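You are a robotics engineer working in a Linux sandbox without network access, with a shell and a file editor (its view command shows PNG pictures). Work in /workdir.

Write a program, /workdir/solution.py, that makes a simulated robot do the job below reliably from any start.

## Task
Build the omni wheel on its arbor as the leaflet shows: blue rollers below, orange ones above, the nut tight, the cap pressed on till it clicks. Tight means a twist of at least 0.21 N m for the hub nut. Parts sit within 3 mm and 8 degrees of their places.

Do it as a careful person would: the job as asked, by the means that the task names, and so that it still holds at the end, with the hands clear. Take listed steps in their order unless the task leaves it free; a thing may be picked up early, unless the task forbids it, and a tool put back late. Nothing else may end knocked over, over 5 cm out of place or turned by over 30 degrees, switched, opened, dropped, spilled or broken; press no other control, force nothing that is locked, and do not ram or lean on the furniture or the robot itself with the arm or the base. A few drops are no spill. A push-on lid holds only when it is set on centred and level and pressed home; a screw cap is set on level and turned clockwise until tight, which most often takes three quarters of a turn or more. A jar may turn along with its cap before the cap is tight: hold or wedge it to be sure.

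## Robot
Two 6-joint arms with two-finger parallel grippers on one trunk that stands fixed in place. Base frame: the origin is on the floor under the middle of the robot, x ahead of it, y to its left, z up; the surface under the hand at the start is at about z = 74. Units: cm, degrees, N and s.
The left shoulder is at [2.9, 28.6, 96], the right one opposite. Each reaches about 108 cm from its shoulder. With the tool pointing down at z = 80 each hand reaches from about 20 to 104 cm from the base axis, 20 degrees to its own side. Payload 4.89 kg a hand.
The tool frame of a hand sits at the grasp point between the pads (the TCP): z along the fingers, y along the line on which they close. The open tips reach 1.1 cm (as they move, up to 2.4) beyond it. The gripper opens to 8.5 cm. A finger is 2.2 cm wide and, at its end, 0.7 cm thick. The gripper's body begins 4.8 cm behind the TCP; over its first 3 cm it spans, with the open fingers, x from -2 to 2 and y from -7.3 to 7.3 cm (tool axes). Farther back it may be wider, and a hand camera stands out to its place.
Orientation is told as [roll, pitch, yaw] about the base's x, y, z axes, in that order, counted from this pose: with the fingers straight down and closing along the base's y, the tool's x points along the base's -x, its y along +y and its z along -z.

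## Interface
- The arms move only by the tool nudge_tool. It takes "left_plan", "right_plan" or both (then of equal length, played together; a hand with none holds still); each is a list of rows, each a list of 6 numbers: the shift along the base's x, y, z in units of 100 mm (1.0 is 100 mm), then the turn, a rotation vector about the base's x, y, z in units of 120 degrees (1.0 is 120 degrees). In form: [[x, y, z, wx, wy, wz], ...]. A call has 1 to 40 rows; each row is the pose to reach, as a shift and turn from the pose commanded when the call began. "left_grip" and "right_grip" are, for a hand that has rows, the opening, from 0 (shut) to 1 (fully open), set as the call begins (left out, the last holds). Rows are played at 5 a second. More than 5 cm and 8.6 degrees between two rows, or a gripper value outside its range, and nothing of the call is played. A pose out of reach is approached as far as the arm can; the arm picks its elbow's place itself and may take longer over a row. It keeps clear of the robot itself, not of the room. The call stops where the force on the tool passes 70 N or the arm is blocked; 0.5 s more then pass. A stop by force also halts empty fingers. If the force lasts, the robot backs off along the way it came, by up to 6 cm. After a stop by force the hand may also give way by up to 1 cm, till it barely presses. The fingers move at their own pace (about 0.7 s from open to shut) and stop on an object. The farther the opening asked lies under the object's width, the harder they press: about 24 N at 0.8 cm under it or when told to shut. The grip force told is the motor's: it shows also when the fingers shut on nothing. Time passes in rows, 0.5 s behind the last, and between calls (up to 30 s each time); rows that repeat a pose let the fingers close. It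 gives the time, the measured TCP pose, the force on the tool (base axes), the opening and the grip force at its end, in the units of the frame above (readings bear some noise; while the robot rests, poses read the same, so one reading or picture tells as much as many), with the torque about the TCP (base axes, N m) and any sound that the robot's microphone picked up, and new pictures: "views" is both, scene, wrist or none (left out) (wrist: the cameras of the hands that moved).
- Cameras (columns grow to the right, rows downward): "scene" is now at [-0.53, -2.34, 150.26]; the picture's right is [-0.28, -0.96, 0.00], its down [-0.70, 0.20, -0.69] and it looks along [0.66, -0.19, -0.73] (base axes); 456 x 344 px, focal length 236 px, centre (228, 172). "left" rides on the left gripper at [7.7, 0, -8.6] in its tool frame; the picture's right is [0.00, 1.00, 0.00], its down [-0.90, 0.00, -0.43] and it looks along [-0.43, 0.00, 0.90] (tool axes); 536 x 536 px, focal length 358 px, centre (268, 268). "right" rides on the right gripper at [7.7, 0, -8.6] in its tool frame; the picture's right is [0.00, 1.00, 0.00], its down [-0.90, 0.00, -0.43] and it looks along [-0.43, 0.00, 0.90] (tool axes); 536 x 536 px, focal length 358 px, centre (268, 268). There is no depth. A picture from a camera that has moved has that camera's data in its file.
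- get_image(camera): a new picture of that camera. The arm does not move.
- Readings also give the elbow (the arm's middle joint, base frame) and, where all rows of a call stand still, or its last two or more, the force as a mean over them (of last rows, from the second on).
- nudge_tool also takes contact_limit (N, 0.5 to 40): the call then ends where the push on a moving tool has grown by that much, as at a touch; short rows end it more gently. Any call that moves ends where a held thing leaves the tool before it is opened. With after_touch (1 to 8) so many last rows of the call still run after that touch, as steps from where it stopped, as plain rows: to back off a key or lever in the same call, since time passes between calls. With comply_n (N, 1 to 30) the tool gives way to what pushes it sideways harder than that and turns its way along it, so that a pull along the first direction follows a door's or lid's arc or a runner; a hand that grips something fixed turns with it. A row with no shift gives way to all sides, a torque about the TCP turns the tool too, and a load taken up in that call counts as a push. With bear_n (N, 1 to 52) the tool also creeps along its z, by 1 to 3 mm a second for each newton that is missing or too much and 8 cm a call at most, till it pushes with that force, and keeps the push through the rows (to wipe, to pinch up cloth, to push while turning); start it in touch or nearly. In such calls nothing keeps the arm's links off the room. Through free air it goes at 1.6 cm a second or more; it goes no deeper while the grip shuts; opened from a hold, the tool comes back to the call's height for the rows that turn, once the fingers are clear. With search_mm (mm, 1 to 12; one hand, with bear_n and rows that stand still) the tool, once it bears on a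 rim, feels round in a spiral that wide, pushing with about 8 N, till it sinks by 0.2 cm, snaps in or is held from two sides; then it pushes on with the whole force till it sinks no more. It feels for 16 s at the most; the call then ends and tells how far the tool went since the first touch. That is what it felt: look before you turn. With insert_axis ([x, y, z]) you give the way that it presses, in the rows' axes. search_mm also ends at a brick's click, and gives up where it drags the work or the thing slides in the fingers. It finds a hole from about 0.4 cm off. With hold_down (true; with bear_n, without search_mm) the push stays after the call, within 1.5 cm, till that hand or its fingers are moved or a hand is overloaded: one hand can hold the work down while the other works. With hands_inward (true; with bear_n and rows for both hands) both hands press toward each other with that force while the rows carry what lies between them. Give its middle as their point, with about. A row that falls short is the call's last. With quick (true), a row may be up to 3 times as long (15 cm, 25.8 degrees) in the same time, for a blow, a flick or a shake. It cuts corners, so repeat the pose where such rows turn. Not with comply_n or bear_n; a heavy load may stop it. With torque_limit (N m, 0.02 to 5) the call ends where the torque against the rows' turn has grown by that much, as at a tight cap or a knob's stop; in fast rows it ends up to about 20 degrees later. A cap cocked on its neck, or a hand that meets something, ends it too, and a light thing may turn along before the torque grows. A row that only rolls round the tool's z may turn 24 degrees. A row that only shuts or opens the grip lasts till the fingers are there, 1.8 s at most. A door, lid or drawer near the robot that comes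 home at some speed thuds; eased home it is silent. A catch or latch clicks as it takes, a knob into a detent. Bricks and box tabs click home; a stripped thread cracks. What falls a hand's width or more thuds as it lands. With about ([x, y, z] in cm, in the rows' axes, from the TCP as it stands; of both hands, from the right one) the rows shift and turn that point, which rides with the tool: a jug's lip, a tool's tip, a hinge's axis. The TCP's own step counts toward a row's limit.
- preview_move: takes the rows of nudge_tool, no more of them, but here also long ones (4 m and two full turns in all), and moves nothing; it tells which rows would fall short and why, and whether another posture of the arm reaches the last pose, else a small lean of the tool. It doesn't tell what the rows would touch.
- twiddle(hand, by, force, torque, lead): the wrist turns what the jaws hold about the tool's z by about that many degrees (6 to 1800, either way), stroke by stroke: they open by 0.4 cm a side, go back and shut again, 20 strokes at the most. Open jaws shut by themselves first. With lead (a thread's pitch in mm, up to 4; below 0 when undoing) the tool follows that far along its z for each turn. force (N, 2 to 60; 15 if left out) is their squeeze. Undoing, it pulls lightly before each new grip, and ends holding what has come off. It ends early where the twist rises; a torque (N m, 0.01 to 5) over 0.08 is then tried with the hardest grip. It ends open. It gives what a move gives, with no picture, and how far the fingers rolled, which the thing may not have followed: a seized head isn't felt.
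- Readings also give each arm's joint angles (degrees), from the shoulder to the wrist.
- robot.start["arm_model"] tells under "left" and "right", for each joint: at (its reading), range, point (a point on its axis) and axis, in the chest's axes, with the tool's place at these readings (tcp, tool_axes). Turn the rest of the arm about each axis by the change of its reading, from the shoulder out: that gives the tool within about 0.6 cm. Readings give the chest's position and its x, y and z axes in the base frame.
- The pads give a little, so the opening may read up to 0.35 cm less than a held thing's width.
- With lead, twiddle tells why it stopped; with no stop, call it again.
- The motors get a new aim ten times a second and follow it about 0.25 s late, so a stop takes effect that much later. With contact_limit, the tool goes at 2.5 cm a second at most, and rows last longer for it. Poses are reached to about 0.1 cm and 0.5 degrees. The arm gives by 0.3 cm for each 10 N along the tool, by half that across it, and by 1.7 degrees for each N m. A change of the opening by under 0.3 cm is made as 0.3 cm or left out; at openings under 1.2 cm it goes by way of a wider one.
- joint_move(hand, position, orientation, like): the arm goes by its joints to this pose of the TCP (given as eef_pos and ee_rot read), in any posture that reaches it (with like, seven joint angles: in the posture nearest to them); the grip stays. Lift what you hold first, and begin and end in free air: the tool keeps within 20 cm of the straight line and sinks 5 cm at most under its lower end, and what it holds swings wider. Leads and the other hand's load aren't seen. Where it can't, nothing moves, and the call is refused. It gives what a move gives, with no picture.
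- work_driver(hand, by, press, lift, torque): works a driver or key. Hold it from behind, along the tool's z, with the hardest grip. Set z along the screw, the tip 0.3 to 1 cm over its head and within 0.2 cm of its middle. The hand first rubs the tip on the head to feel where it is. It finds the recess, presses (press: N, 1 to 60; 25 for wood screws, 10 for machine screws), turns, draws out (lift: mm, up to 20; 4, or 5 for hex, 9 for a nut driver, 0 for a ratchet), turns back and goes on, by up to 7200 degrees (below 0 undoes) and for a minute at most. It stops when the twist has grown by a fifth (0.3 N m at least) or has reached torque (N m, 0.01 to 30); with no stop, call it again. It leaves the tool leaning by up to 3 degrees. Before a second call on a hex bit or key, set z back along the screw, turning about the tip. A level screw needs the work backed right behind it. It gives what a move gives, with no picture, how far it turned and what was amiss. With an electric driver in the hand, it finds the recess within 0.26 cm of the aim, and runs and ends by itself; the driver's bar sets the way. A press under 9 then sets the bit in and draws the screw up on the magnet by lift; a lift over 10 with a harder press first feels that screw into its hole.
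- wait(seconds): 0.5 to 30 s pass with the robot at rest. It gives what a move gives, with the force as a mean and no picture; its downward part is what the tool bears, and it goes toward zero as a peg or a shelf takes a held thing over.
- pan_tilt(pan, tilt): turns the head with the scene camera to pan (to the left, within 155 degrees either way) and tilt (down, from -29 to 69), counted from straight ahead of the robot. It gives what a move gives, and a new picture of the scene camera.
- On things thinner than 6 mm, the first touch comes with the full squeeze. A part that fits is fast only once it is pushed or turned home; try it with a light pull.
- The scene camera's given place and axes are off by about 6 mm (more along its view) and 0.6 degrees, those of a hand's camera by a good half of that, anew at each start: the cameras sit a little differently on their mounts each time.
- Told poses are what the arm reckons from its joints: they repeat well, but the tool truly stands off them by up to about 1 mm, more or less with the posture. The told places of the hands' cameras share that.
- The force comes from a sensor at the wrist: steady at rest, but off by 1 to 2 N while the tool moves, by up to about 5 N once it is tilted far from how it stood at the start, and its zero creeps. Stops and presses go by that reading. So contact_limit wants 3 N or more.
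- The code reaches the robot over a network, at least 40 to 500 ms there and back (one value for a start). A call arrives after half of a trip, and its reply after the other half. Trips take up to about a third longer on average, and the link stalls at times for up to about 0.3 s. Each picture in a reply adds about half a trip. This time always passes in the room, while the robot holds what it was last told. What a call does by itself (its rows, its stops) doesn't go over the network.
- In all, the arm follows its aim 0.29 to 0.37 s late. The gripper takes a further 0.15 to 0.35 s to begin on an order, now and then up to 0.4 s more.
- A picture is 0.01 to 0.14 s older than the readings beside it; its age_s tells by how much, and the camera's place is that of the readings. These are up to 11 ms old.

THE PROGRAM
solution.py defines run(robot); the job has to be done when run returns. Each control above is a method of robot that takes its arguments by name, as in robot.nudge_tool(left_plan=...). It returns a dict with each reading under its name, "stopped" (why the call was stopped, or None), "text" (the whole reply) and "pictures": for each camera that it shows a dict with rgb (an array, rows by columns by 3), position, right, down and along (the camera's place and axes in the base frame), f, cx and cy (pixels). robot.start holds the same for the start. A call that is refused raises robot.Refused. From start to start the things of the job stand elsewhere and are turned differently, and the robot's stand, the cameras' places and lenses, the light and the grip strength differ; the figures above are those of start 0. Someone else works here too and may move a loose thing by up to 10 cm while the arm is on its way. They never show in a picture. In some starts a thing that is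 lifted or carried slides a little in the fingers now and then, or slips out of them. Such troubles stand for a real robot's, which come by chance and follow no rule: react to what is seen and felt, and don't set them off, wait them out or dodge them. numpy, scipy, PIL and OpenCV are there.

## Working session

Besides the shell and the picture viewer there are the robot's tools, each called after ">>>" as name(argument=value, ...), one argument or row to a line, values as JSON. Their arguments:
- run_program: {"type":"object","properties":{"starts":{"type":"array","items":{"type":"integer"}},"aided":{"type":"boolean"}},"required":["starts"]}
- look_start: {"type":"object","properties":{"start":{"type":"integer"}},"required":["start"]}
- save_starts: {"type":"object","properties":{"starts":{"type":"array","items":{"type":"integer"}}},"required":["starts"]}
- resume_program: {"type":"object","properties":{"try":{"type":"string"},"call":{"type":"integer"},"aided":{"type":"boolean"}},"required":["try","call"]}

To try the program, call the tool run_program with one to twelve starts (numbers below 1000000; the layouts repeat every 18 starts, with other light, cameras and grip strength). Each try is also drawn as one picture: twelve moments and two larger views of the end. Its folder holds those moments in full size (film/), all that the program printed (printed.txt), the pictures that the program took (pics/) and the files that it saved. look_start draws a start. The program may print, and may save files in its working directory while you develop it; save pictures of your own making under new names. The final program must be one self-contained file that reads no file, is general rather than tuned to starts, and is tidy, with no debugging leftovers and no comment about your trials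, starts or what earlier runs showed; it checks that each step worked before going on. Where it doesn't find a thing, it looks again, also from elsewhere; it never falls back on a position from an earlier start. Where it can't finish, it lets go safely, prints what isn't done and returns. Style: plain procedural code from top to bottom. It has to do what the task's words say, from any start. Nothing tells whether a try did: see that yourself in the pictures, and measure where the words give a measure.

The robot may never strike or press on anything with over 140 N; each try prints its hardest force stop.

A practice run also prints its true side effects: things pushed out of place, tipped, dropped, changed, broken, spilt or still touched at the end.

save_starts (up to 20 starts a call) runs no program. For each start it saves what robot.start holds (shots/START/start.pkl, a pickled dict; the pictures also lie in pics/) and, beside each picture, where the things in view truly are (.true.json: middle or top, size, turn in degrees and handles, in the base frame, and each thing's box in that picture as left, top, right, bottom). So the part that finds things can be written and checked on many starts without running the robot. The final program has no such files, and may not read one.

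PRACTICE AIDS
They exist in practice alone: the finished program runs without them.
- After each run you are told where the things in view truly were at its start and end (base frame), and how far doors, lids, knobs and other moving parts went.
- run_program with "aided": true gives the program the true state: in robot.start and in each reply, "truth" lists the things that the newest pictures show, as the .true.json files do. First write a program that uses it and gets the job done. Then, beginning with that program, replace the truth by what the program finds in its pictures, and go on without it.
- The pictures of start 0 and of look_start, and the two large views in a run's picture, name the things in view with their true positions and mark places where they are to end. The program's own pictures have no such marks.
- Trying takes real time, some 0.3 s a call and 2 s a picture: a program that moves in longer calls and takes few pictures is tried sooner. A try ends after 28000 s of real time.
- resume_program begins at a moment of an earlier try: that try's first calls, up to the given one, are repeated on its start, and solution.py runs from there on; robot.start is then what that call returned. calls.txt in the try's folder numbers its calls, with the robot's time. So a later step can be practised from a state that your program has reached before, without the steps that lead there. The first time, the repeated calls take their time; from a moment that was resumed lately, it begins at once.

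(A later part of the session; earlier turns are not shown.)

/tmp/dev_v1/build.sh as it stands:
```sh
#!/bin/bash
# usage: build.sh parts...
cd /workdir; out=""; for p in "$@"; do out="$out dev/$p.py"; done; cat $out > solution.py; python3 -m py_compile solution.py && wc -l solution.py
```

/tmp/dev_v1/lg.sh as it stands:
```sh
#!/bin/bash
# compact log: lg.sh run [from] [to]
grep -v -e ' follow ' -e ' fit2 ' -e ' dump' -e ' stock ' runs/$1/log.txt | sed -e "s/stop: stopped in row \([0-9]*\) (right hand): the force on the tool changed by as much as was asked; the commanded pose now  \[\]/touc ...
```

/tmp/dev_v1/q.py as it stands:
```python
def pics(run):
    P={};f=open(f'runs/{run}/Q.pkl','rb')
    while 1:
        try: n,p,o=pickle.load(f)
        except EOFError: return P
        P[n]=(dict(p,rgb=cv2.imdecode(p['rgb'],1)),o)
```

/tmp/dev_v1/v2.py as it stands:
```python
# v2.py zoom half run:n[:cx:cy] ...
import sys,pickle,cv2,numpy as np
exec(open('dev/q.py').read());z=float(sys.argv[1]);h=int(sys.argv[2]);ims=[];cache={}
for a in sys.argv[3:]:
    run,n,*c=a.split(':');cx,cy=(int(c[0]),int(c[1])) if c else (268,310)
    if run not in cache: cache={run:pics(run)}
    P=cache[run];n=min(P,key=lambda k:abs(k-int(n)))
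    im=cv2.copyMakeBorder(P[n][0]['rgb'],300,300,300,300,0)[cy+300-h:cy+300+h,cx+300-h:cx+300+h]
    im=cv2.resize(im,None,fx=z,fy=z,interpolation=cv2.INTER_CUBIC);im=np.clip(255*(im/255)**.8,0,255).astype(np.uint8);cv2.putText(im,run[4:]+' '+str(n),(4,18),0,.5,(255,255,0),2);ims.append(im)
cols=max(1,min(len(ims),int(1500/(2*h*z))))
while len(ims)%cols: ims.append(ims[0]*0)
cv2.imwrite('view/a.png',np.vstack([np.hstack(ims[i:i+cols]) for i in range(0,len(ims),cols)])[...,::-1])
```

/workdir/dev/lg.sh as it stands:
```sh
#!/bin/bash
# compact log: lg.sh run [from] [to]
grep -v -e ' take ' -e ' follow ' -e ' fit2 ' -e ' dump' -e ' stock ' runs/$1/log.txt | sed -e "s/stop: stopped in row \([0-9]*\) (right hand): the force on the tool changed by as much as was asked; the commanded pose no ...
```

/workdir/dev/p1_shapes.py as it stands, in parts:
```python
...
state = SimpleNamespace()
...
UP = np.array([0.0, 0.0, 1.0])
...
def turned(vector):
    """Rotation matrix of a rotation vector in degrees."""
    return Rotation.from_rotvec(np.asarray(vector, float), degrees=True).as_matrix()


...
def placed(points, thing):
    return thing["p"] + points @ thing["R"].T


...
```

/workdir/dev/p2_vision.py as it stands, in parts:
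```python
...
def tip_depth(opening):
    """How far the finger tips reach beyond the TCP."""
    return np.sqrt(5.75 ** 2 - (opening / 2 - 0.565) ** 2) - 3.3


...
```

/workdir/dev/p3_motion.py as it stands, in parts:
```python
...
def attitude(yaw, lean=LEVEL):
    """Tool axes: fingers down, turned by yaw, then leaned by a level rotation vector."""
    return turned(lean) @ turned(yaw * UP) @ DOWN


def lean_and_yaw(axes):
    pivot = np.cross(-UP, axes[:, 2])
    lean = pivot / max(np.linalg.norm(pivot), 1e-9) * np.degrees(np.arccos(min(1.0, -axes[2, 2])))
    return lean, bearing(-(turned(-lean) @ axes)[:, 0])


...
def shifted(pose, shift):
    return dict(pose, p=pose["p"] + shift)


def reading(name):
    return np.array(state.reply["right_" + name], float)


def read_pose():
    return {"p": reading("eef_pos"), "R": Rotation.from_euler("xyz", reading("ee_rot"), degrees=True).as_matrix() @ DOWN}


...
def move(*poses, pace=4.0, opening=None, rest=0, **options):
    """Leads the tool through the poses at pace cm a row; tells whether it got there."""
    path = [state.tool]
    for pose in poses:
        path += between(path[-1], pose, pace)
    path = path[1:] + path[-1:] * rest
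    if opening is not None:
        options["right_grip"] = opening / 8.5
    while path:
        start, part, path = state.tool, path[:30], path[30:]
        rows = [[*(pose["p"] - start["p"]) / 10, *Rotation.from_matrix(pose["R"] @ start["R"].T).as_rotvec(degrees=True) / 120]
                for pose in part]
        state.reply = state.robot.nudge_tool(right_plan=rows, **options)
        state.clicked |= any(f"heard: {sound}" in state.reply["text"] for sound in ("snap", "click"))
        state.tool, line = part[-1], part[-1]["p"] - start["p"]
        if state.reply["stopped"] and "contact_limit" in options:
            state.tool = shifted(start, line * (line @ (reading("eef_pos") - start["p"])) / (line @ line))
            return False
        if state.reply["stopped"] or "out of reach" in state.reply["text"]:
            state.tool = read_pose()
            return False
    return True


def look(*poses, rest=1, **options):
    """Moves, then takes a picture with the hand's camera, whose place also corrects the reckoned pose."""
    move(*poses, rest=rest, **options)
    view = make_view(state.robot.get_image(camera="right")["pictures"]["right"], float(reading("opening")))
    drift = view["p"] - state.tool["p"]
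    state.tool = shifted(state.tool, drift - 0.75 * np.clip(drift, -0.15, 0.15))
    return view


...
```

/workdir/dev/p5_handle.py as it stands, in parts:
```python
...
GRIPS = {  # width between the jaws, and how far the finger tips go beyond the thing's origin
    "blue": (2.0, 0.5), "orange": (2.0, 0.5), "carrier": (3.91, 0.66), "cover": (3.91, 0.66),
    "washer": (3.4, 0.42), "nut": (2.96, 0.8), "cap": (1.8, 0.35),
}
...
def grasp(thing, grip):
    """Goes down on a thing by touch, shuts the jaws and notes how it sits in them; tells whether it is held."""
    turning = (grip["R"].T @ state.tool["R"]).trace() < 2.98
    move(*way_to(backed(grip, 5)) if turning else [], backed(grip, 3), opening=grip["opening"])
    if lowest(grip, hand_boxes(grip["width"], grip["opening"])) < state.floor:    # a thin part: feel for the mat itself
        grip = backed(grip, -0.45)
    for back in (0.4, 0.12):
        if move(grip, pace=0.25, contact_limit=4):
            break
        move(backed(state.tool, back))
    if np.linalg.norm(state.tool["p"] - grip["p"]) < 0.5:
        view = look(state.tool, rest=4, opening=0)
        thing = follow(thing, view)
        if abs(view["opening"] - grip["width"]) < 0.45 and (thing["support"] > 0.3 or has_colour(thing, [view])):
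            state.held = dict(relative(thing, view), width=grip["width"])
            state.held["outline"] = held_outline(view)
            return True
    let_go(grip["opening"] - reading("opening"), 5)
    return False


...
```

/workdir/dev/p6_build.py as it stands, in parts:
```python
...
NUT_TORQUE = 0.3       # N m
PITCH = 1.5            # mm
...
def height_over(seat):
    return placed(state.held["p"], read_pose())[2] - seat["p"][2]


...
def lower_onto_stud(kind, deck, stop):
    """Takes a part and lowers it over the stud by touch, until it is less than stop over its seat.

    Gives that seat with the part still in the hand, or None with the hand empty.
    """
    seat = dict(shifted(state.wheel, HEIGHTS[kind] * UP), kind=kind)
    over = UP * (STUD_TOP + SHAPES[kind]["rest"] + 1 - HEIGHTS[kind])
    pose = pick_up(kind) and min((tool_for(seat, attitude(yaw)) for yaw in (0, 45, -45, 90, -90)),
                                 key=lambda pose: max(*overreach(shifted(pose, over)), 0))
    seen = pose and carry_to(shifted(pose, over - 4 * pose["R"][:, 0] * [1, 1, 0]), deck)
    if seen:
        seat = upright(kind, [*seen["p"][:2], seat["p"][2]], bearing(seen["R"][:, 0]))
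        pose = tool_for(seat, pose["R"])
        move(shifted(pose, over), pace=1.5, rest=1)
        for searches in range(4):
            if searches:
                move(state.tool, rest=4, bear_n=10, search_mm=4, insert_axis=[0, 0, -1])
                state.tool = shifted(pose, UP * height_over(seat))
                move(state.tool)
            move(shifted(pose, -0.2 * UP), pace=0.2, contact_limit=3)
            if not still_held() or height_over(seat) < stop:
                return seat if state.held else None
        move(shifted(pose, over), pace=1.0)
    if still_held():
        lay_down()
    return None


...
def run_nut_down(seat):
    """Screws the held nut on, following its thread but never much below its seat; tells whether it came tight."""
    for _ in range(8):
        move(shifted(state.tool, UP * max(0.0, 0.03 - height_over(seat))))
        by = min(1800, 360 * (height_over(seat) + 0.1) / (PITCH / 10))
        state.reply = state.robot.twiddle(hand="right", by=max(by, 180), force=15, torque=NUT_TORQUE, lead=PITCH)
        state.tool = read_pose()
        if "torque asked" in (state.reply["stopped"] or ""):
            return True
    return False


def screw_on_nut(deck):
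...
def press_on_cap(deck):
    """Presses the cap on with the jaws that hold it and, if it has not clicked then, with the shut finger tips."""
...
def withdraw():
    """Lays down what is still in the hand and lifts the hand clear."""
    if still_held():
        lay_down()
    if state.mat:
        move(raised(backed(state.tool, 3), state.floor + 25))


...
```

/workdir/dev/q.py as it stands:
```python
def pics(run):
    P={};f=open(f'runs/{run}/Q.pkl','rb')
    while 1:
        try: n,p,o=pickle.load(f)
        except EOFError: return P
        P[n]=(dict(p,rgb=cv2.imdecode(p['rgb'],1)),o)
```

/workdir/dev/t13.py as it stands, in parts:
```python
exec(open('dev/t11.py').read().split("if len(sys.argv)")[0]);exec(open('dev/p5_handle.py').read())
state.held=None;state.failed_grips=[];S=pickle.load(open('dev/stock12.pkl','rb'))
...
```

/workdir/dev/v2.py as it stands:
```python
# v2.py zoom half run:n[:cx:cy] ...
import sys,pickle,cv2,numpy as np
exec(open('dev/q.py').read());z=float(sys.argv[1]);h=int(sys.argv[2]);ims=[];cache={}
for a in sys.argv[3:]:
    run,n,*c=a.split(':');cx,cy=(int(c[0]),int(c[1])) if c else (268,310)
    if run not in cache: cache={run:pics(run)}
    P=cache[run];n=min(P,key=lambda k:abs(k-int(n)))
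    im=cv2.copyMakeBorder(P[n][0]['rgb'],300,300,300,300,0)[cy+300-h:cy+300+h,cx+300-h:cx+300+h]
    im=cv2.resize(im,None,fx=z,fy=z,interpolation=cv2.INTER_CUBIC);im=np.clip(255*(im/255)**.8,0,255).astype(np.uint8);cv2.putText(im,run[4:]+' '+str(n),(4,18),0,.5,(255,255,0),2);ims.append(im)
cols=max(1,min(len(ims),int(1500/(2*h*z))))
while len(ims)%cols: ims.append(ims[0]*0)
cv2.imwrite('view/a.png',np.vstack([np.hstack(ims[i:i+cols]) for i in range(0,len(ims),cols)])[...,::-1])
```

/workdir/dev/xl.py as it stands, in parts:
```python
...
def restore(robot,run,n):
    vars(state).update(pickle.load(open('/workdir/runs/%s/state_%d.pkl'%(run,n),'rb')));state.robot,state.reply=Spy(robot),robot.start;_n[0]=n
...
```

```bash
cd /workdir; for r in runs/01[4-9]_start*; do grep -q twiddle $r/log.txt && python3 - $r <<'EOF'
import sys,re
t=open(sys.argv[1]+'/log.txt').read();t=t[t.index('held nut'):]
out=[]
for l in t.split('\n'):
    m=re.search(r'height ([-\d.]+) lat \[(.*)\]',l)
    if m and (not out or out[-1][0]!='h'): out.append('h'+m[1])
    m=re.search(r"twiddle .*'by': (?:np.float64\()?(-?\d+).*stop: (.*?) \[\] F \[(.*?)\] T .* o ([\d.]+)",l)
    if m: out.append('by%s %s o%s'%(m[1],m[2][:14],m[4]))
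    m=re.search(r"rolled: ([-\d.]+).*strokes: (\d+)",l)
    if m: out.append('r%s/%s;'%(m[1][:-2],m[2]))
    if 'take cap' in l or len(out)>16: break
m=re.search(r'held nut \[(.*?)\] ax \[(.*?)\]',t[:t.index('twiddle')][t[:t.index('twiddle')].rindex('held nut'):])
print(sys.argv[1][5:],'[%s]'%' '.join(m[2].split()[:2]),' '.join(out))
EOF
done | cut -c1-260; ls runs/019_start45 runs/019_start45/film | head -30; sed -n 328,336p runs/019_start45/calls.txt
```

```text
014_start1 [0.001 -0.] h0.82 by1800 None o4.49 r1050/7; by1800 None o4.49 r900/6; by1800 the twist at t o4.49 r249/4; h0.24
014_start2 [-0.006 0.003] h0.89 by1800 None o4.44 r1040/7; by1800 None o4.44 r900/6; by1800 the twist at t o4.4 r231/4; h0.22
014_start3 [-0.004 0.021] h0.88 by1800 None o4.51 r1050/7; by1800 None o4.39 r900/6; by1800 the twist at t o4.37 r228/4;
014_start4 [-0.011 0.014] h0.86 by1800 None o4.44 r1040/7; by1800 None o4.44 r900/6; by1800 the twist at t o4.44 r256/4; h0.21
014_start8 [0.001 -0.] h0.85 by1800 None o4.43 r1040/7; by1800 None o4.43 r900/6; by1800 the twist at t o4.43 r229/4; h0.22
014_start9 [0.002 0.001] h0.86 by1800 None o4.44 r1040/7; by1800 None o4.4 r900/6; by1800 the twist at t o4.32 r229/4; h0.22
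015_start18 [-0.003 0.002] h1.82 by1800 None o4.44 r1040/7; by1800 None o4.44 r900/6; by1800 the twist at t o4.35 r230/4; by-360 the twist at t o4.44 r-1/2; by1800 the twist at t o4.44 r1/2; by-360 the twist at t o4.44 r-1/2; by1800 the twist at t o4.44 r1/2; 
015_start23 [-0.004 -0.003] h0.85 by1800 None o4.53 r1050/7; by1800 None o4.53 r900/6; by1800 the twist at t o4.56 r272/4; by-360 None o4.44 r-360/4; by1800 the twist at t o4.44 r387/5;
015_start24 [0. -0.003] h0.83 by1800 None o4.48 r1040/7; by1800 None o4.48 r900/6; by1800 the twist at t o4.44 r227/4;
015_start25 [-0.002 -0.004] h0.89 by1800 None o4.49 r1040/7; by1800 None o4.44 r900/6; by1800 the twist at t o4.44 r254/4;
015_start28 [0. 0.005] h0.84 by1800 None o4.48 r1040/7; by1800 None o4.44 r900/6; by1800 the twist at t o4.48 r253/4;
015_start30 [-0.01 0.005] h0.04 by1800 None o4.44 r1040/7; by1800 None o4.44 r900/6; by1800 the twist at t o4.4 r229/4;
015_start31 [-0.002 0.01] h0.83 by1800 None o4.52 r1040/7; by1800 None o4.46 r900/6; by1800 the twist at t o4.36 r256/4;
015_start32 [-0.002 0.018] h0.88 by1800 None o4.4 r1040/7; by1800 None o4.43 r910/6; by1800 the twist at t o4.4 r217/4; by-360 the twist at t o4.51 r-13/2; by1800 the twist at t o4.43 r5/2;
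015_start33 [-0.003 -0.003] h0.86 by1800 None o4.44 r1050/7; by1800 None o4.44 r900/6; by1800 the twist at t o4.35 r227/4; by-360 the twist at t o4.4 r-13/2; by1800 the twist at t o4.44 r5/2; by-360 None o4.4 r-360/5; by1800 the twist at t o4.35 r314/4;
015_start34 [-0.001 -0.005] h0.83 by1800 None o4.39 r1040/7; by1800 None o4.39 r900/6; by1800 the twist at t o4.45 r226/4;
015_start35 [-0.002 -0.002] h0.85 by1800 None o4.43 r1040/7; by1800 None o4.43 r900/6; by1800 the twist at t o4.35 r226/4; by-360 the twist at t o4.4 r-5/2; by1800 the twist at t o4.43 r1/2; by-360 None o1.65 r-360/5; by1800 it turns too h o1.57 r186/4;
019_start29 [0.002 0.003] h0.88 by1800 None o4.48 r1040/7; h0.51 by1458 None o4.48 r900/6; h0.27 by882 the twist at t o4.4 r234/4;
019_start35 [-0.003 0.005] h0.83 by1800 None o4.43 r1040/7; h0.44 by1325 None o4.43 r900/6; h0.20 by724 the twist at t o4.35 r236/4;
019_start36 [0.001 0.005] h0.84 by1800 None o4.43 r1040/7; h0.46 by1344 None o4.43 r900/6; h0.16 by624 the twist at t o4.36 r230/4;
019_start37 [-0.016 -0.023] h0.87 by1800 the grip shut  o1.91 r510/4; h1.32 by1800 the grip shut  o0.0 r18/1; h1.69 by1800 the jaws are s o0.0 r0/0; h1.69 by1800 the jaws are s o0.0 r0/0; h1.69 by1800 the jaws are s o0.0 r0/0; h1.69 by1800 the jaws are s o0.0
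019_start38 [-0.001 -0.002] h0.86 by1800 None o4.45 r1040/7; h0.44 by1301 None o4.45 r900/6; h0.27 by893 the twist at t o4.48 r251/4;
019_start39 [-0.002 0.002] h0.85 by1800 None o4.48 r1050/7; h0.51 by1474 the grip shut  o0.97 r776/6; h0.89 by1800 it turns too h o1.55 r156/5; h0.91 by1800 it turns too h o1.55 r260/5; h0.89 by1800 None o1.55 r920/6; h0.90 by1800 it turns too h o1.55
019_start40 [-0.003 -0.003] h0.85 by1800 None o4.44 r1040/7; h0.49 by1422 None o4.44 r900/6; h0.11 by487 the twist at t o4.4 r235/4;
019_start42 [0. -0.001] h0.83 by1800 None o4.48 r1040/7; h0.38 by1145 None o4.48 r900/6; h0.10 by473 the twist at t o4.45 r230/4;
019_start43 [-0.003 0.002] h0.83 by1800 None o4.49 r1040/7; h0.50 by1438 None o4.49 r900/6; h0.21 by741 the twist at t o4.44 r258/4;
019_start44 [0.003 0.003] h0.86 by1800 None o4.44 r1040/7; h0.46 by1370 None o4.44 r900/6; h0.19 by697 the twist at t o4.37 r226/4;
019_start45 [0.01 0.031] h0.90 by1800 None o4.44 r1040/7; h0.83 by1800 the grip shut  o0.92 r180/2; h1.30 by1800 it turns too h o1.68 r204/4; h1.27 by1800 it turns too h o1.56 r128/4; h1.25 by1800 it turns too h o1.56 r148/4; h1.26 by1800 it turns too h o1.56
runs/019_start45:
Q.pkl
calls.txt
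film
film.png
log.txt
pics
printed.txt
solution.py
state_110.pkl
state_136.pkl
state_142.pkl
state_163.pkl
state_177.pkl
state_191.pkl
state_217.pkl
state_243.pkl
state_269.pkl
state_275.pkl
state_298.pkl
state_30.pkl
state_318.pkl
state_44.pkl
state_70.pkl
state_96.pkl

runs/019_start45/film:
00_0s.png
01_36s.png
02_76s.png
328 724.3 s get_image
329 725.9 s nudge_tool
330 729.1 s nudge_tool
331 730.1 s nudge_tool
332 797.6 s twiddle
333 798.6 s nudge_tool
334 830.4 s twiddle
335 831.3 s nudge_tool
336 859.4 s twiddle
```

```bash
cd /workdir; grep -rhoE "the commanded pose now [^'\"]{5,200}" runs/00*/printed.txt runs/00*/*.txt 2>/dev/null | sort | uniq -c | sort -rn | head -3; for s in 45 37; do grep -E "grasp |LAY|\* " runs/019_start$s/log.txt | grep -v twiddle | sed -e "s/stop: stopped in row \([0-9]*\) (right hand): the force on the tool changed by as much as was asked; the commanded pose now  \[\]/touch\1/" -e 's/  */ /g' | cut -c1-150 | grep -v "contact_limit': 3"; done
```

```text
     18 the commanded pose now lies on the row
 88 #38 grasp True [ 52.25 -38.39 77.15] yaw -11 lean [0. 0.] o3.4 m0.50 c0.00 open 2.0 held blue [0.05 0. 1.98] ax [ 1. -0.009 -0.003] yaw -0.5 s0.82
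 123 #52 grasp True [51.93 13.71 77.08] yaw 49 lean [-0. 0.] o3.4 m0.48 c0.02 open 1.88 held blue [ 0.01 -0.01 1.95] ax [-1. 0.003 -0.001] yaw 179.8 s
 140 #56 LAY DOWN
 157 #64 grasp True [ 78.15 -24.97 77.16] yaw 0 lean [ 0. -0.] o3.4 m0.50 c0.00 open 1.96 held blue [ 0.03 -0.02 1.95] ax [-1. 0. 0.001] yaw 180.0 s0.
 188 #78 grasp True [63.9 13.64 77.12] yaw -50 lean [1. 1.] o3.4 m0.48 c0.02 open 1.92 held blue [ 0.04 -0.01 1.92] ax [ 1. 0.004 -0.003] yaw 0.2 s0.8
 209 #82 LAY DOWN
 229 #90 grasp True [ 78.26 -25.05 77.16] yaw 0 lean [-0. 0.] o3.4 m0.50 c0.00 open 1.96 held blue [ 0.01 -0.01 1.94] ax [1. 0.005 0. ] yaw 0.3 s0.87 
 267 #104 grasp True [50.87 -0.86 77.15] yaw 58 lean [-0. 0.] o3.4 m0.48 c0.02 open 2.0 held blue [0.02 0. 1.96] ax [-1. 0.006 -0.002] yaw 179.7 s0.83
 303 #118 grasp True [57.15 -7.76 77.38] yaw -89 lean [0. 5.] o5.6 m-0.03 c0.24 open 4.2 held blue [-0.1 -0.02 1.71] ax [-0.016 1. 0.004] yaw 90.9 s0.
 317 #122 LAY DOWN
 335 #130 grasp True [76.75 -5.47 77.16] yaw 1 lean [0. 0.] o3.4 m0.50 c0.00 open 1.96 held blue [-0.02 -0.01 1.86] ax [-1. 0.003 -0. ] yaw 179.8 s0.8
 387 #150 grasp True [71.82 2.33 77.94] yaw -10 lean [0. 0.] o4.7 m0.07 c0.09 open 3.92 held carrier [-0. 0.2 1.65] ax [ 0.004 0.001 -1. ] yaw 162.2 s
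 443 #171 grasp True [ 49.38 -32.95 77.16] yaw 18 lean [-0. 0.] o3.4 m0.49 c0.01 open 2.0 held orange [ 0.02 -0. 1.96] ax [-1. 0.006 0.001] yaw 179.6 
 481 #185 grasp True [ 51.11 -14.13 77.16] yaw 85 lean [-0. 0.] o3.4 m0.47 c0.03 open 1.96 held orange [0.03 0.01 1.93] ax [-1. -0. 0.003] yaw -180.0 
 520 #199 grasp True [ 57.87 -15.66 77.49] yaw -84 lean [-16. -4.] o3.4 m0.39 c0.11 open 2.0 held orange [ 0.09 -0.01 2.09] ax [ 1. 0.007 -0.002] yaw 
 539 #203 LAY DOWN
 557 #211 grasp True [ 51.25 -27.82 77.16] yaw 1 lean [ 0. -0.] o3.4 m0.50 c0.00 open 1.96 held orange [0.04 0. 1.92] ax [1. 0.012 0.001] yaw 0.7 s0.8
 595 #225 grasp True [ 54.44 -21.28 77.29] yaw 6 lean [ 0. -10.] o3.4 m0.29 c0.17 open 2.0 held orange [-0.3 -0. 1.96] ax [-1. -0.012 -0.001] yaw -179
 607 #229 LAY DOWN
 624 #237 grasp True [ 51.34 -21.76 77.16] yaw 0 lean [ 0. -0.] o3.4 m0.50 c0.00 open 1.92 held orange [ 0.05 -0. 1.97] ax [-1. -0.004 -0.001] yaw -17
 663 #251 grasp True [ 63.79 -16.67 76.77] yaw 4 lean [ 2. -27.] o5.6 m-0.10 c0.51 open 4.16 held orange [-0.06 -0.02 1.75] ax [-0.005 1. 0. ] yaw 90.
 682 #255 LAY DOWN
 702 #263 grasp True [69.3 -2.38 77.16] yaw 2 lean [ 0. -0.] o3.4 m0.50 c0.00 open 1.92 held orange [ 0.08 -0.01 1.94] ax [-1. 0. 0.001] yaw 180.0 s0.
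 753 #283 grasp True [ 71.24 -35.41 77.4 ] yaw -2 lean [ 0. -0.] o5.3 m0.24 c0.00 open 3.92 held cover [ 0. -0.22 1.65] ax [-0.001 -0.001 -1. ] yaw 12
 813 #288 * nudge_tool {'bear_n': 10, 'search_mm': 4, 'insert_axis': [0, 0, -1]} stop: stopped in row 5 (right hand): it sank and bears again, or is h
 859 #306 grasp True [51.08 -7.49 77.61] yaw -0 lean [-1. 0.] o4.8 m0.50 c0.00 open 3.4 held washer [-0.04 0.01 1.96] ax [ 0.009 0.034 -0.999] yaw -17
 917 #326 grasp True [49.29 6.59 76.8 ] yaw -0 lean [ 0. -0.] o4.4 m0.50 c0.00 open 2.96 held nut [-0.05 0.01 1.58] ax [ 0.01 0.031 -0.999] yaw -179.6
 92 #38 grasp True [ 78.91 -35.13 77.13] yaw 8 lean [8. 1.] o3.4 m0.46 c0.04 open 1.91 held blue [-0. 0.01 1.91] ax [-1. 0.006 0.002] yaw 179.7 s0.86 
 126 #54 grasp False [79.53 1.82 77.15] yaw 34 lean [-0. 0.] o3.4 m0.49 c0.01 open 3.4 held None
 172 #75 grasp True [75.45 -3.84 77.15] yaw 5 lean [-0. 0.] o3.4 m0.50 c0.00 open 1.88 held blue [0.01 0. 1.91] ax [-1. 0.001 0.005] yaw 179.9 s0.86 n
 207 #89 grasp True [ 88.99 -34.72 77.15] yaw -42 lean [0. 0.] o3.4 m0.48 c0.02 open 1.88 held blue [-0. -0. 1.93] ax [ 1. -0.001 0.002] yaw -0.1 s0.8
 257 #103 grasp True [ 66.8 -53.14 77.14] yaw -44 lean [1. 1.] o3.4 m0.48 c0.02 open 1.88 held blue [-0.03 -0. 1.9 ] ax [ 1. 0.005 -0.002] yaw 0.3 s0.
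 272 #107 LAY DOWN
 289 #115 grasp True [ 80.49 -37.69 77.15] yaw 1 lean [0. 0.] o3.4 m0.50 c0.00 open 1.91 held blue [0.05 0. 1.97] ax [1. 0.008 0.002] yaw 0.5 s0.86 n4
 322 #129 grasp True [ 58.65 -10.34 77.15] yaw -83 lean [0. 0.] o3.4 m0.47 c0.03 open 1.88 held blue [-0.07 -0. 1.94] ax [ 1. -0.005 0.001] yaw -0.3 s
 377 #149 grasp True [83.08 -9.69 77.94] yaw 4 lean [0. 0.] o4.7 m0.07 c0.09 open 3.93 held carrier [-0. 0.2 1.61] ax [ 0.003 -0.001 -1. ] yaw 162.0 s
 438 #170 grasp True [ 60.42 -41.58 77.16] yaw -3 lean [0. 0.] o3.4 m0.50 c0.00 open 1.88 held orange [-0. -0. 1.9] ax [-1. 0.003 -0.003] yaw 179.8 s0
 476 #184 grasp True [ 61.7 -23.77 77.16] yaw -34 lean [0. 0.] o3.4 m0.49 c0.01 open 1.88 held orange [-0.02 -0. 1.95] ax [1. 0.004 0.004] yaw 0.2 s0.
 521 #198 grasp True [ 62.03 -47.16 77.15] yaw -37 lean [0. 0.] o3.4 m0.49 c0.01 open 1.88 held orange [ 0.02 -0. 1.93] ax [ 1. 0.002 -0. ] yaw 0.1 s0
 564 #212 grasp True [ 61.14 -33.17 77.16] yaw -69 lean [0. 0.] o3.4 m0.47 c0.03 open 1.88 held orange [-0.03 -0. 1.9 ] ax [ 1. -0.002 0.003] yaw -0.1
 605 #226 grasp True [ 68.6 -28.31 78.13] yaw -35 lean [-20. -29.] o3.4 m-0.55 c0.82 open 1.88 held orange [ 1.4 -0. 1.93] ax [ 0.82 0.012 -0.573] yaw
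 618 #230 LAY DOWN
 634 #238 grasp True [ 61.06 -29. 77.16] yaw -0 lean [-0. -0.] o3.4 m0.50 c0.00 open 1.91 held orange [ 0.03 -0. 1.94] ax [1. 0.005 0.001] yaw 0.3 s0.
 684 #258 grasp True [ 85.2 -49.97 77.46] yaw -1 lean [0. 0.] o5.3 m0.24 c0.00 open 3.93 held cover [-0.02 0.21 1.67] ax [-0.001 0.003 -1. ] yaw 162.0
 786 #263 * nudge_tool {'bear_n': 10, 'search_mm': 4, 'insert_axis': [0, 0, -1]} stop: None [] F [-1.3, 0.8, 9.1] T [-0.03, 0.19, 0.12] o 3.93
 842 #281 grasp True [ 60.95 -17.48 77.58] yaw -0 lean [-0. -1.] o4.8 m0.50 c0.00 open 3.4 held washer [-0. -0. 1.97] ax [-0.02 -0.024 -1. ] yaw -180.
 906 #301 grasp True [ 89.39 -22.12 76.77] yaw 0 lean [-0. 10.] o4.4 m0.13 c0.21 open 2.97 held nut [ 0.03 -0.01 1.65] ax [ 0.151 -0.024 -0.988] yaw -
 922 #305 LAY DOWN
 939 #313 grasp True [ 86.51 -10.99 76.8 ] yaw -0 lean [-0. 0.] o4.4 m0.50 c0.00 open 2.97 held nut [ 0. -0. 1.63] ax [-0.016 -0.023 -1. ] yaw -179.8 
```

```bash
cd /workdir; W=200 dev/lg.sh 019_start45 283 298; W=200 dev/lg.sh 019_start37 258 274; W=200 dev/lg.sh 019_start28 270 400; grep -c "left the tool" runs/019*/log.txt; grep -h "left the tool" -B3 runs/019*/log.txt | grep -E "grasp|left the" | cut -c1-140
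```

```text
 753 #283 grasp True [71.24 -35.41 77.4 ] yaw -2 lean [0. -0.] o5.3 m0.24 c0.00 open 3.92 held cover [0. -0.22 1.65] ax [-0.001 -0.001 -1. ] yaw 126.0 s0.88 n282
 760 #285 outline [-0.2 -0. 0.2 0.1]
 760 #285 carry carrier [70.58 -14.5 80.37] ax [0.002 -0. 1. ] yaw 36.0 s0.85 n98 d [0.001 0.02 -0.001] 0.31
 770 #287 touch26 F [-0.1, 0.0, 1.4] T [-0.03, -0.01, -0.03] o 3.92
 770 #287 height 0.36 lat [-0.02 0.01]
 813 #288 * nudge_tool {'bear_n': 10, 'search_mm': 4, 'insert_axis': [0, 0, -1]} stop: stopped in row 5 (right hand): it sank and bears again, or is held from two sides; the commanded pose is now t []
 813 #288 ["right joints allow a turn about the tool's z of: [140.0, -200.0]", 'the right tool went since the first touch: [-0.1, -0.2, -0.21]', 'stopped in row 5 (right hand): it sank and bears again
 813 #288 height 0.01 lat [-0.21 -0.08]
 820 #290 stop: stopped in row 2 (right hand): the force on the tool changed by as much as was asked; the commanded pose now l [] F [-0.1, 0.9, 1.0] T [-0.09, -0.1, -0.04] o 3.92
 820 #290 height 0.01 lat [-0.2 -0.06]
 841 #298 SEATED cover [70.51 -14.58 81.96] ax [-0.001 -0.001 1. ] yaw 35.9 s0.87 n1078 [-0.11 -0.02 0.03]
 684 #258 grasp True [85.2 -49.97 77.46] yaw -1 lean [0. 0.] o5.3 m0.24 c0.00 open 3.93 held cover [-0.02 0.21 1.67] ax [-0.001 0.003 -1. ] yaw 162.0 s0.85 n278
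 691 #260 outline [0. -0.2 -0. 0. ]
 691 #260 carry carrier [80.48 -24.41 80.37] ax [0. -0.001 1. ] yaw 35.6 s0.93 n107 d [0.024 0.022 -0.001] -0.16
 702 #262 touch26 F [0.0, 0.4, 0.3] T [-0.04, -0.03, -0.02] o 3.93
 702 #262 height 0.31 lat [0.04 -0.01]
 786 #263 * nudge_tool {'bear_n': 10, 'search_mm': 4, 'insert_axis': [0, 0, -1]} stop: None [] F [-1.3, 0.8, 9.1] T [-0.03, 0.19, 0.12] o 3.93
 786 #263 ["right joints allow a turn about the tool's z of: [190.0, -160.0]", 'the right tool went since the first touch: [-0.17, -0.04, -0.04]']
 786 #263 height -0.03 lat [-0.1 0.01]
 798 #265 stop: stopped in row 1 (right hand): the force on the tool changed by as much as was asked; the commanded pose now l [] F [0.4, 1.1, 2.5] T [-0.12, -0.08, 0.03] o 3.93
 798 #265 height -0.04 lat [-0.1 0.01]
 822 #273 SEATED cover [80.38 -24.47 81.96] ax [0.001 -0.003 1. ] yaw 35.4 s0.88 n1078 [-0.12 0.01 0.04]
 741 #270 carry None d None None
 787 #291 grasp True [78.42 -2.46 77.18] yaw -3 lean [0. 0.] o3.4 m0.50 c0.00 open 1.92 held orange [-0. -0.05 1.94] ax [-1. -0.014 0.001] yaw -179.2 s0.54 n46
 796 #293 outline [0.2 -0.7 -0.5 0.2]
 796 #293 carry carrier [80.55 -14.51 80.39] ax [0. 0.001 1. ] yaw 37.1 s0.76 n234 d [0.025 -0.037 -0.001] 0.32
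 807 #295 touch19 F [0.3, 0.8, 1.6] T [-0.1, 0.04, 0.02] o 1.92
 807 #295 height 0.13 lat [-0.04 0.07]
 827 #303 SEATED orange [81.9 -10.22 80.05] ax [-0.955 0.297 0.001] yaw 162.7 s0.94 n183 [-0.05 0.04 0.11]
 827 #303 SEATED orange [76.83 -11.87 80.07] ax [-0.575 -0.818 0.019] yaw -125.1 s0.81 n191 [0.01 -0.02 0.13]
 827 #303 SEATED orange [77. -17.16 80.07] ax [0.599 -0.801 -0.007] yaw -53.2 s0.84 n191 [0.04 0.07 0.13]
 827 #303 SEATED orange [81.98 -18.65 80.07] ax [0.948 0.319 -0.003] yaw 18.6 s0.87 n182 [0.03 0.08 0.13]
 827 #303 SEATED orange [85.01 -14.41 80.07] ax [-0.028 1. -0.007] yaw 91.6 s0.87 n176 [0. 0.01 0.13]
 845 #311 grasp True [79.26 -38.13 77.42] yaw -13 lean [-0. -0.] o5.3 m0.23 c0.01 open 3.92 held cover [0.01 0.2 1.61] ax [-0.003 0.001 -1. ] yaw 162.2 s0.88 n265
 852 #313 outline [-0. -6.2 -1. -6.8]
 852 #313 carry None d None None
 859 #314 * nudge_tool {} stop: stopped in row 7 (right hand): the held thing left the tool; the commanded pose is now the measured one [] F [0.3, -0.3, 0.7] T [0.04, 0.05, -0.02] o 1.16
 859 #314 LAY DOWN
runs/019_start28/log.txt:2
runs/019_start29/log.txt:1
runs/019_start35/log.txt:0
runs/019_start36/log.txt:0
runs/019_start37/log.txt:0
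runs/019_start38/log.txt:0
runs/019_start39/log.txt:1
runs/019_start40/log.txt:0
runs/019_start42/log.txt:0
runs/019_start43/log.txt:0
runs/019_start44/log.txt:0
runs/019_start45/log.txt:0
 736 #268 grasp True [78.96 -2.51 77.17] yaw -2 lean [-0.  0.] o3.4 m0.50 c0.00 open 1.92 held orange [ 0.08 -0.04  1.9 ] ax [-1.     0.003 
 740 #269   * nudge_tool {} stop: stopped in row 5 (right hand): the held thing left the tool; the commanded pose is now the measured one []
 845 #311 grasp True [ 79.26 -38.13  77.42] yaw -13 lean [-0. -0.] o5.3 m0.23 c0.01 open 3.92 held cover [0.01 0.2  1.61] ax [-0.003  0.001 
 859 #314   * nudge_tool {} stop: stopped in row 7 (right hand): the held thing left the tool; the commanded pose is now the measured one []
 959 #345 grasp True [61.01 -7.43 77.67] yaw 0 lean [-1.  1.] o4.8 m0.50 c0.00 open 3.4 held washer [ 0.02 -0.    1.91] ax [ 0.02  -0.011 -1
 964 #346   * nudge_tool {} stop: stopped in row 10 (right hand): the held thing left the tool; the commanded pose is now the measured one [
 620 #218 grasp True [ 74.13 -39.51  77.  ] yaw 27 lean [-11.  18.] o3.4 m-0.28 c0.41 open 1.72 held orange [ 0.99 -0.02  2.67] ax [-1.    -
 624 #219   * nudge_tool {} stop: stopped in row 3 (right hand): the held thing left the tool; the commanded pose is now the measured one []
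```

View /workdir/runs/019_start28/film.png

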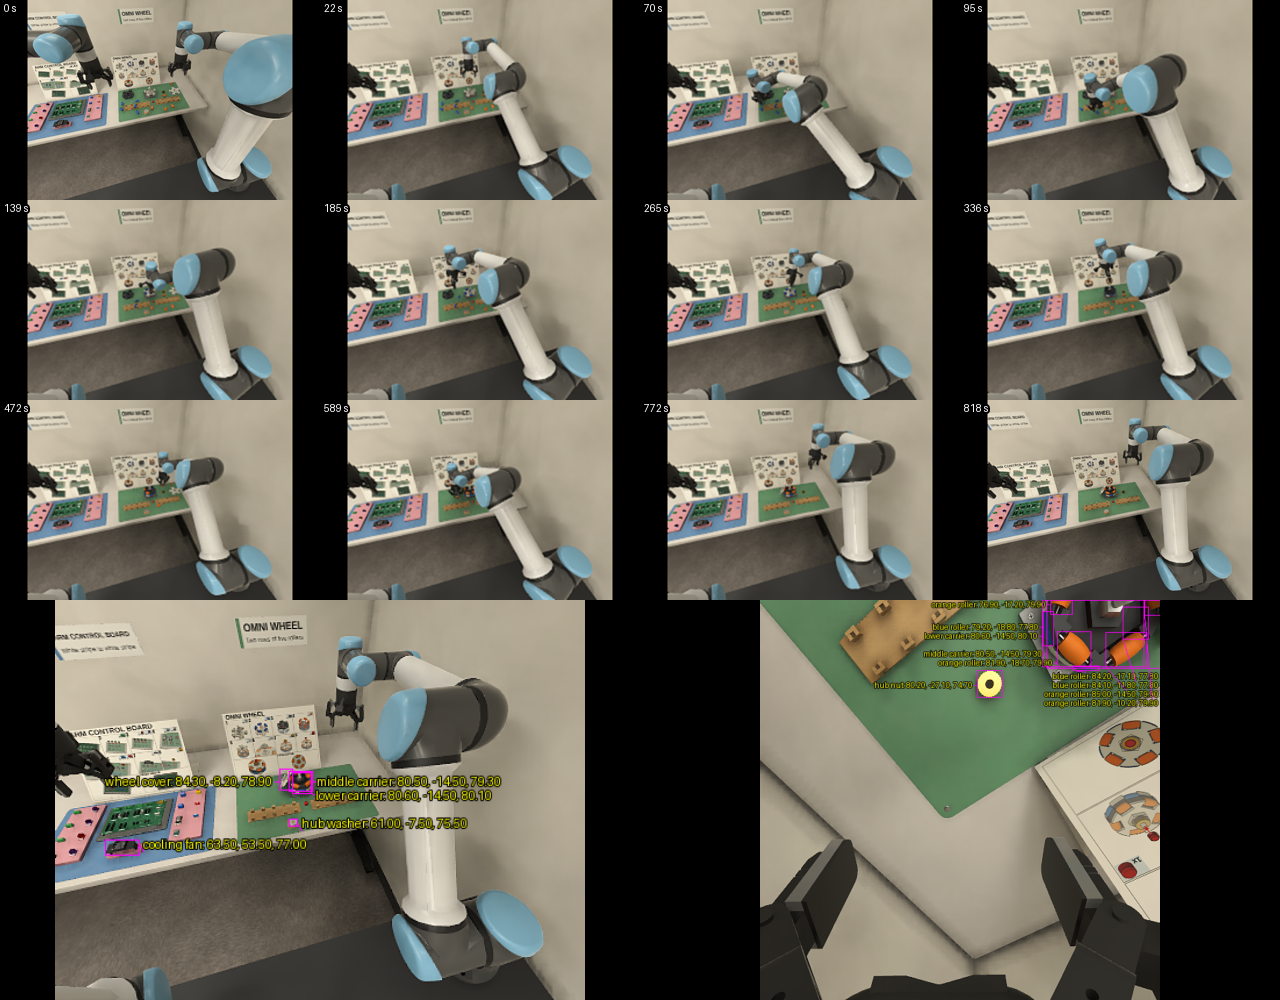

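```bash
cd /workdir; python3 dev/v2.py 0.9 268 019_start28:313:268:268 019_start28:317:268:268 019_start28:319:268:268 019_start28:321:268:268 019_start28:323:268:268 019_start28:325:268:268; grep -h "outline" runs/01[459]*/log.txt | python3 -c "
import sys,re,numpy as np
for l in sys.stdin:
    v=np.array(re.search(r'\[(.*)\]',l)[1].split(),float)
    if abs(v).max()>2: print(v,end=' ')
"; echo; for r in runs/01[459]_*; do grep -B2 -A2 "carry None" $r/log.txt | grep -E "grasp T|outline|left the|LAY" | sed -e 's/.*held \([a-z]*\) \[.*/\1/' -e 's/.*outline//' -e 's/.*left the tool.*/DROP/' -e 's/.*LAY DOWN/lay/' | tr '\n' ' ' | sed "s|^|${r#runs/} |;s/$/\n/"; done
```

```text
[-0.  -6.2 -1.  -6.8] [ 0.8 -2.4 -0.6 -1.3] [-0.6  0.5  0.5  2.3] [ 1.  -0.1 -0.2 -2.2] 
014_start4 carrier DROP 
015_start28 cover DROP washer DROP 
015_start29 carrier DROP 
019_start28 orange DROP cover  [-0.  -6.2 -1.  -6.8] DROP lay 
019_start29 washer DROP 
```

View /workdir/view/a.png

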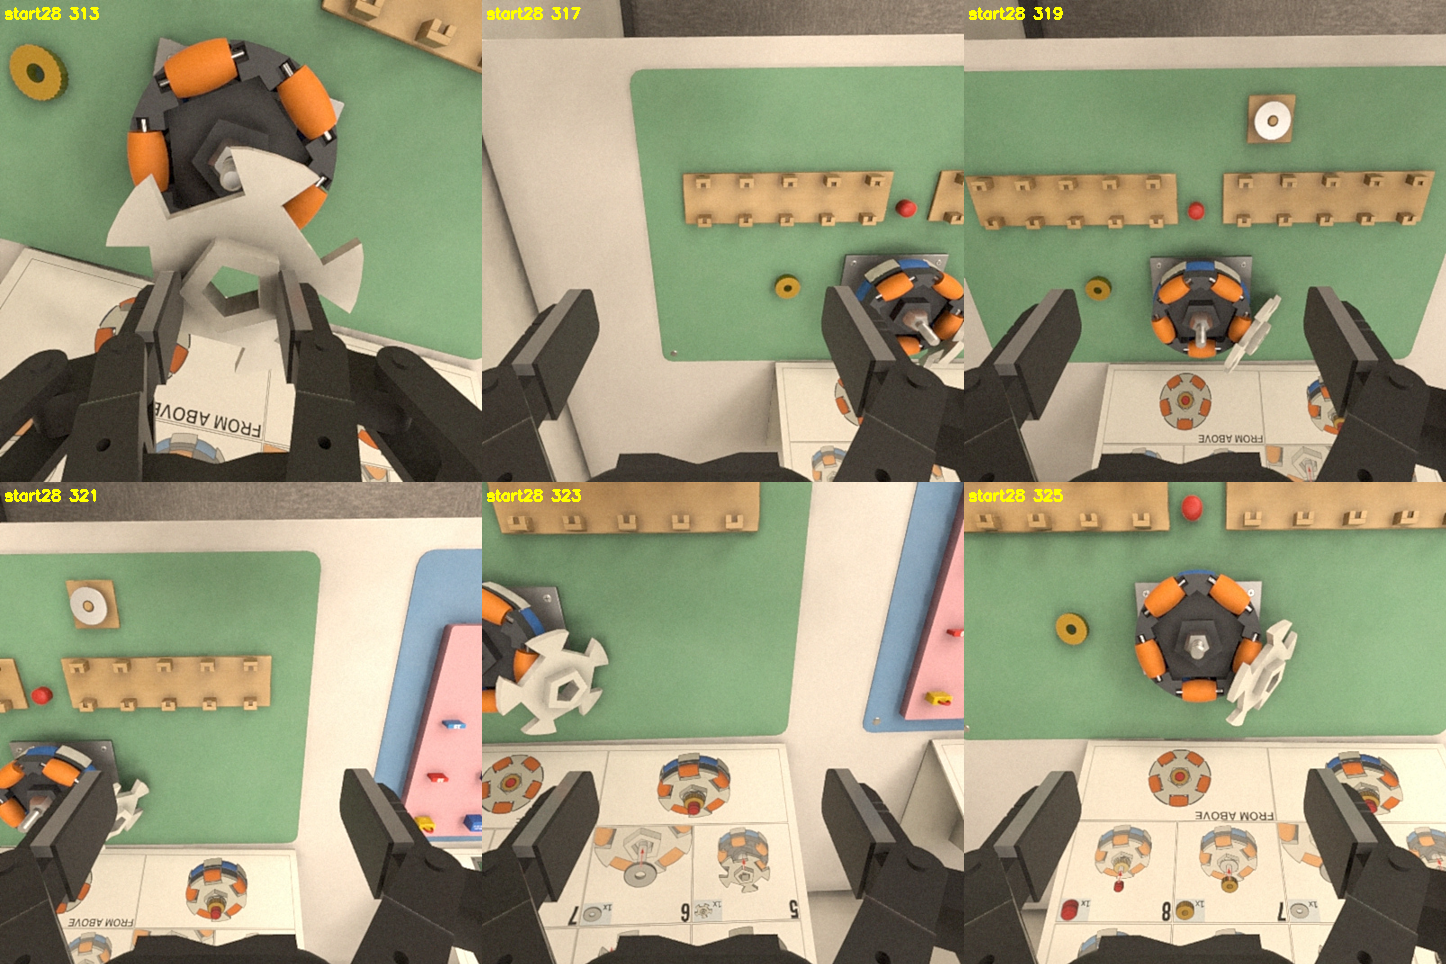

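```bash
cd /workdir; for r in runs/01[459]_start*; do python3 - $r <<'EOF'
import sys,re
t=open(sys.argv[1]+'/log.txt').read()
out=[];on=False
for l in t.split('\n'):
    m=re.search(r'grasp True.*held (\w+)',l)
    if m:
        on=m[1] not in('blue','orange')
        if on: out.append('|'+m[1][:4])
    if not on: continue
    m=re.search(r'height ([-\d.]+) lat \[(.*)\]',l)
    if m and out[-1]!=m[1]: out.append(m[1])
    if 'search_mm' in l: out.append('S'+(re.search(r'stop: (.{4})',l)[1]=='None')*'(timeout)')
    if 'twiddle' in l: on=False
    if "'bear_n': 35" in l or "'bear_n': 50" in l: out.append('P'+'snap'*('snap' in l))
    if 'NOT SEATED' in l: out.append('NOT')
print(sys.argv[1][5:],' '.join(out))
EOF
done | cut -c1-200; grep -n "dump" runs/019_start39/log.txt | tail -3;  grep -n "dump" runs/019_start36/log.txt | tail -12 | tr '\n' ' '
```

```text
014_start1 |carr -0.03 |cove 0.02 |wash 0.06 |nut |nut 0.82 |cap 0.24 Psnap -0.44
014_start12 
014_start13 |carr -0.05 |cove 0.02 |wash 0.03
014_start2 |carr -0.07 |cove 0.08 |wash 0.11 |nut 0.89 |cap 0.22 Psnap -0.44
014_start3 |carr -0.05 |cove 0.62 S 0.02 |wash 0.13 |nut 0.88
014_start4 |carr |carr -0.06 |cove 0.00 |wash 2.05 S(timeout) 0.02 0.05 |nut 0.86 |cap 0.21 Psnap -0.54
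014_start8 |carr -0.04 |cove -0.04 |wash -0.05 |nut |nut 0.85 |cap 0.22 Psnap -0.48
014_start9 |carr -0.03 |cove -0.02 |wash 0.03 |nut 0.86 |cap 0.22 Psnap -0.52
015_start18 |carr -0.01 |cove -0.03 |wash 0.06 |nut 1.82 S(timeout) 0.77 0.76 |cap 0.10 Psnap
015_start23 |carr -0.02 |cove -0.04 |wash 0.00 |nut 0.85 |cap 0.08 Psnap
015_start24 |carr -0.07 |cove -0.01 |wash 0.06 |nut 0.83 |cap 0.13 Psnap
015_start25 |carr -0.01 |cove 0.01 |wash 0.05 |nut 0.89 |cap 0.11 Psnap
015_start28 |carr -0.06 |cove |cove -0.05 |wash 1.96 S(timeout) 0.19 0.22 S(timeout) 0.17 0.20 S(timeout) 0.19 |wash |wash -0.09 |nut 0.84
015_start29 |carr
015_start30 |nut |carr -0.06 |cove -0.03 |wash 1.98 S(timeout) 0.10 0.13 |nut 0.83 |cap 0.09 Psnap
015_start31 |carr -0.09 |cove -0.06 |wash 0.28 S(timeout) 0.31 0.33 S 0.37 S 0.34 0.33 |wash -0.04 |nut |nut 0.83 |cap |cap 0.18 Psnap
015_start32 |carr -0.05 |cove 0.60 S 0.02 0.01 |wash 0.08 |nut 0.88 |cap 0.13 Psnap
015_start33 |carr -0.02 |cove -0.01 |wash 0.12 |nut 0.86 |cap 0.10 Psnap
015_start34 |carr -0.03 |cove -0.01 |wash 0.07 |nut 0.83 |cap 0.07 Psnap
015_start35 |carr 0.01 |cove -0.03 |wash 0.04 |nut 0.85
019_start28 |carr -0.05 |cove
019_start29 |carr 0.36 S 0.01 |cove 0.08 |wash |wash |wash -0.03 |nut 0.88 |cap 0.46 Psnap
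019_start35 |carr 0.31 S -0.02 -0.03 |cove -0.03 |wash 0.07 |nut 0.83 |cap 0.45 Psnap
019_start36 |carr -0.01 |cove -0.00 |wash 0.06 |nut 0.84 |cap 0.13 Psnap
019_start37 |carr -0.04 |cove 0.31 S(timeout) -0.03 -0.04 |wash 0.08 |nut |nut 0.87 0.86
019_start38 |carr -0.03 |cove -0.04 |wash 0.06 |nut 0.86 |cap 0.04 Psnap
019_start39 |carr -0.04 |cove -0.02 |wash 0.07 |nut 0.85
019_start40 |carr -0.00 |cove 0.02 |wash 0.09 |nut 0.85 |cap 0.09 Psnap
019_start42 |carr -0.03 |cove 0.00 |wash 0.08 |nut 0.83 |cap 0.11 Psnap
019_start43 |carr -0.04 |cove 0.00 |wash 0.03 |nut 0.83 |cap 0.11 Psnap
019_start44 |carr -0.05 |cove -0.02 |wash 0.09 |nut 0.86 |cap 0.08 Psnap
019_start45 |carr -0.01 |cove 0.36 S 0.01 |wash 0.17 |nut 0.90
155: 741 #264 dump
166: 802 #284 dump
177: 877 #304 dump
64: 305 #118 dump 70: 319 #124 dump 81: 379 #145 dump 90: 418 #159 dump 100: 458 #173 dump 110: 506 #187 dump 127: 574 #213 dump 136: 612 #227 dump 142: 624 #233 dump 153: 680 #253 dump 164: 742 #273 dump 187:1327 #299 dump 
```

```bash
cd /workdir; python3 - <<'EOF'
def sub(f,a,b):
    s=open(f).read();assert s.count(a)==1,(f,a,s.count(a));open(f,'w').write(s.replace(a,b))
f='dev/p3_motion.py'
sub(f,'''    drift = view["p"] - state.tool["p"]
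    state.tool = shifted(state.tool, drift - 0.75 * np.clip(drift, -0.15, 0.15))
''','''    drift, twist = view["p"] - state.tool["p"], turn_between(state.tool, view)
    state.tool = {"p": view["p"] - 0.75 * np.clip(drift, -0.15, 0.15), "R": turned(-0.75 * np.clip(twist, -0.4, 0.4)) @ view["R"]}
''')
sub(f,'''        rows = [[*(pose["p"] - start["p"]) / 10, *Rotation.from_matrix(pose["R"] @ start["R"].T).as_rotvec(degrees=True) / 120]
                for pose in part]
''','''        rows = [[*(pose["p"] - start["p"]) / 10, *turn_between(start, pose) / 120] for pose in part]
''')
sub(f,'''def reading(name):''','''def turn_between(first, last):
    return Rotation.from_matrix(last["R"] @ first["R"].T).as_rotvec(degrees=True)


def reading(name):''')
sub(f,'''whose place also corrects''','''whose pose also corrects''')
f='dev/p5_handle.py'
sub(f,'''    turning = (grip["R"].T @ state.tool["R"]).trace() < 2.98
''','''    turning = np.linalg.norm(turn_between(state.tool, grip)) > 8
''')
f='dev/p6_build.py'
sub(f,'''        for searches in range(4):
            if searches:
                move(state.tool, rest=4, bear_n=10, search_mm=4, insert_axis=[0, 0, -1])
                state.tool = shifted(pose, UP * height_over(seat))
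                move(state.tool)
            move(shifted(pose, -0.2 * UP), pace=0.2, contact_limit=3)
''','''        for pushes in range(5):
            if pushes:
                search = {"search_mm": 4, "insert_axis": [0, 0, -1]} if pushes > 1 or height_over(seat) > 1 else {}
                move(state.tool, rest=4, bear_n=10, **search)
                state.tool = read_pose()
                pose = shifted(pose, (placed(state.held["p"], state.tool) - placed(state.held["p"], pose)) * [1, 1, 0])
                move(shifted(pose, UP * height_over(seat)))
            move(shifted(pose, -0.2 * UP), pace=0.2, contact_limit=3)
''')
sub(f,'''    """Screws the held nut on, following its thread but never much below its seat; tells whether it came tight."""
    for _ in range(8):
        move(shifted(state.tool, UP * max(0.0, 0.03 - height_over(seat))))
        by = min(1800, 360 * (height_over(seat) + 0.1) / (PITCH / 10))
        state.reply = state.robot.twiddle(hand="right", by=max(by, 180), force=15, torque=NUT_TORQUE, lead=PITCH)
        state.tool = read_pose()
        if "torque asked" in (state.reply["stopped"] or ""):
            return True
    return False
''','''    """Screws the held nut on in short runs, with the open jaws set low round it after each; tells whether it came tight."""
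    low = seat["p"] + UP * (tip_depth(GRIPS["nut"][0]) - GRIPS["nut"][1] + 0.15)
    for _ in range(20):
        state.reply = state.robot.twiddle(hand="right", by=300, force=15, torque=NUT_TORQUE, lead=PITCH)
        state.tool = read_pose()
        if "torque asked" in (state.reply["stopped"] or ""):
            return True
        move(state.tool, rest=2, opening=4.4)
        move({"p": low, "R": attitude(lean_and_yaw(state.tool["R"])[1])}, pace=0.5)
    return False
''')
EOF
cat > dev/x9.py <<'EOF'

def run(robot):
    import os
    run_,n=open('/workdir/dev/resume.txt').read().split();restore(robot,run_,int(n));state.missed=[]
    cover=[t for t in state.built if t['kind']=='cover'][0]
    state.tool=read_pose()
    try:
        screw_on_nut(cover);press_on_cap(cover);print('done')
    except Unfinished as e: print(e)
    withdraw()
EOF
echo 019_start39 304 > dev/resume.txt; dev/build.sh p1_shapes p2_vision p3_motion p4_survey p5_handle p6_build xc xl x9; sed -n 303,305p runs/019_start39/calls.txt
```

```text
1288 solution.py
303 699.7 s nudge_tool
304 700.0 s get_image
305 703.5 s nudge_tool
```

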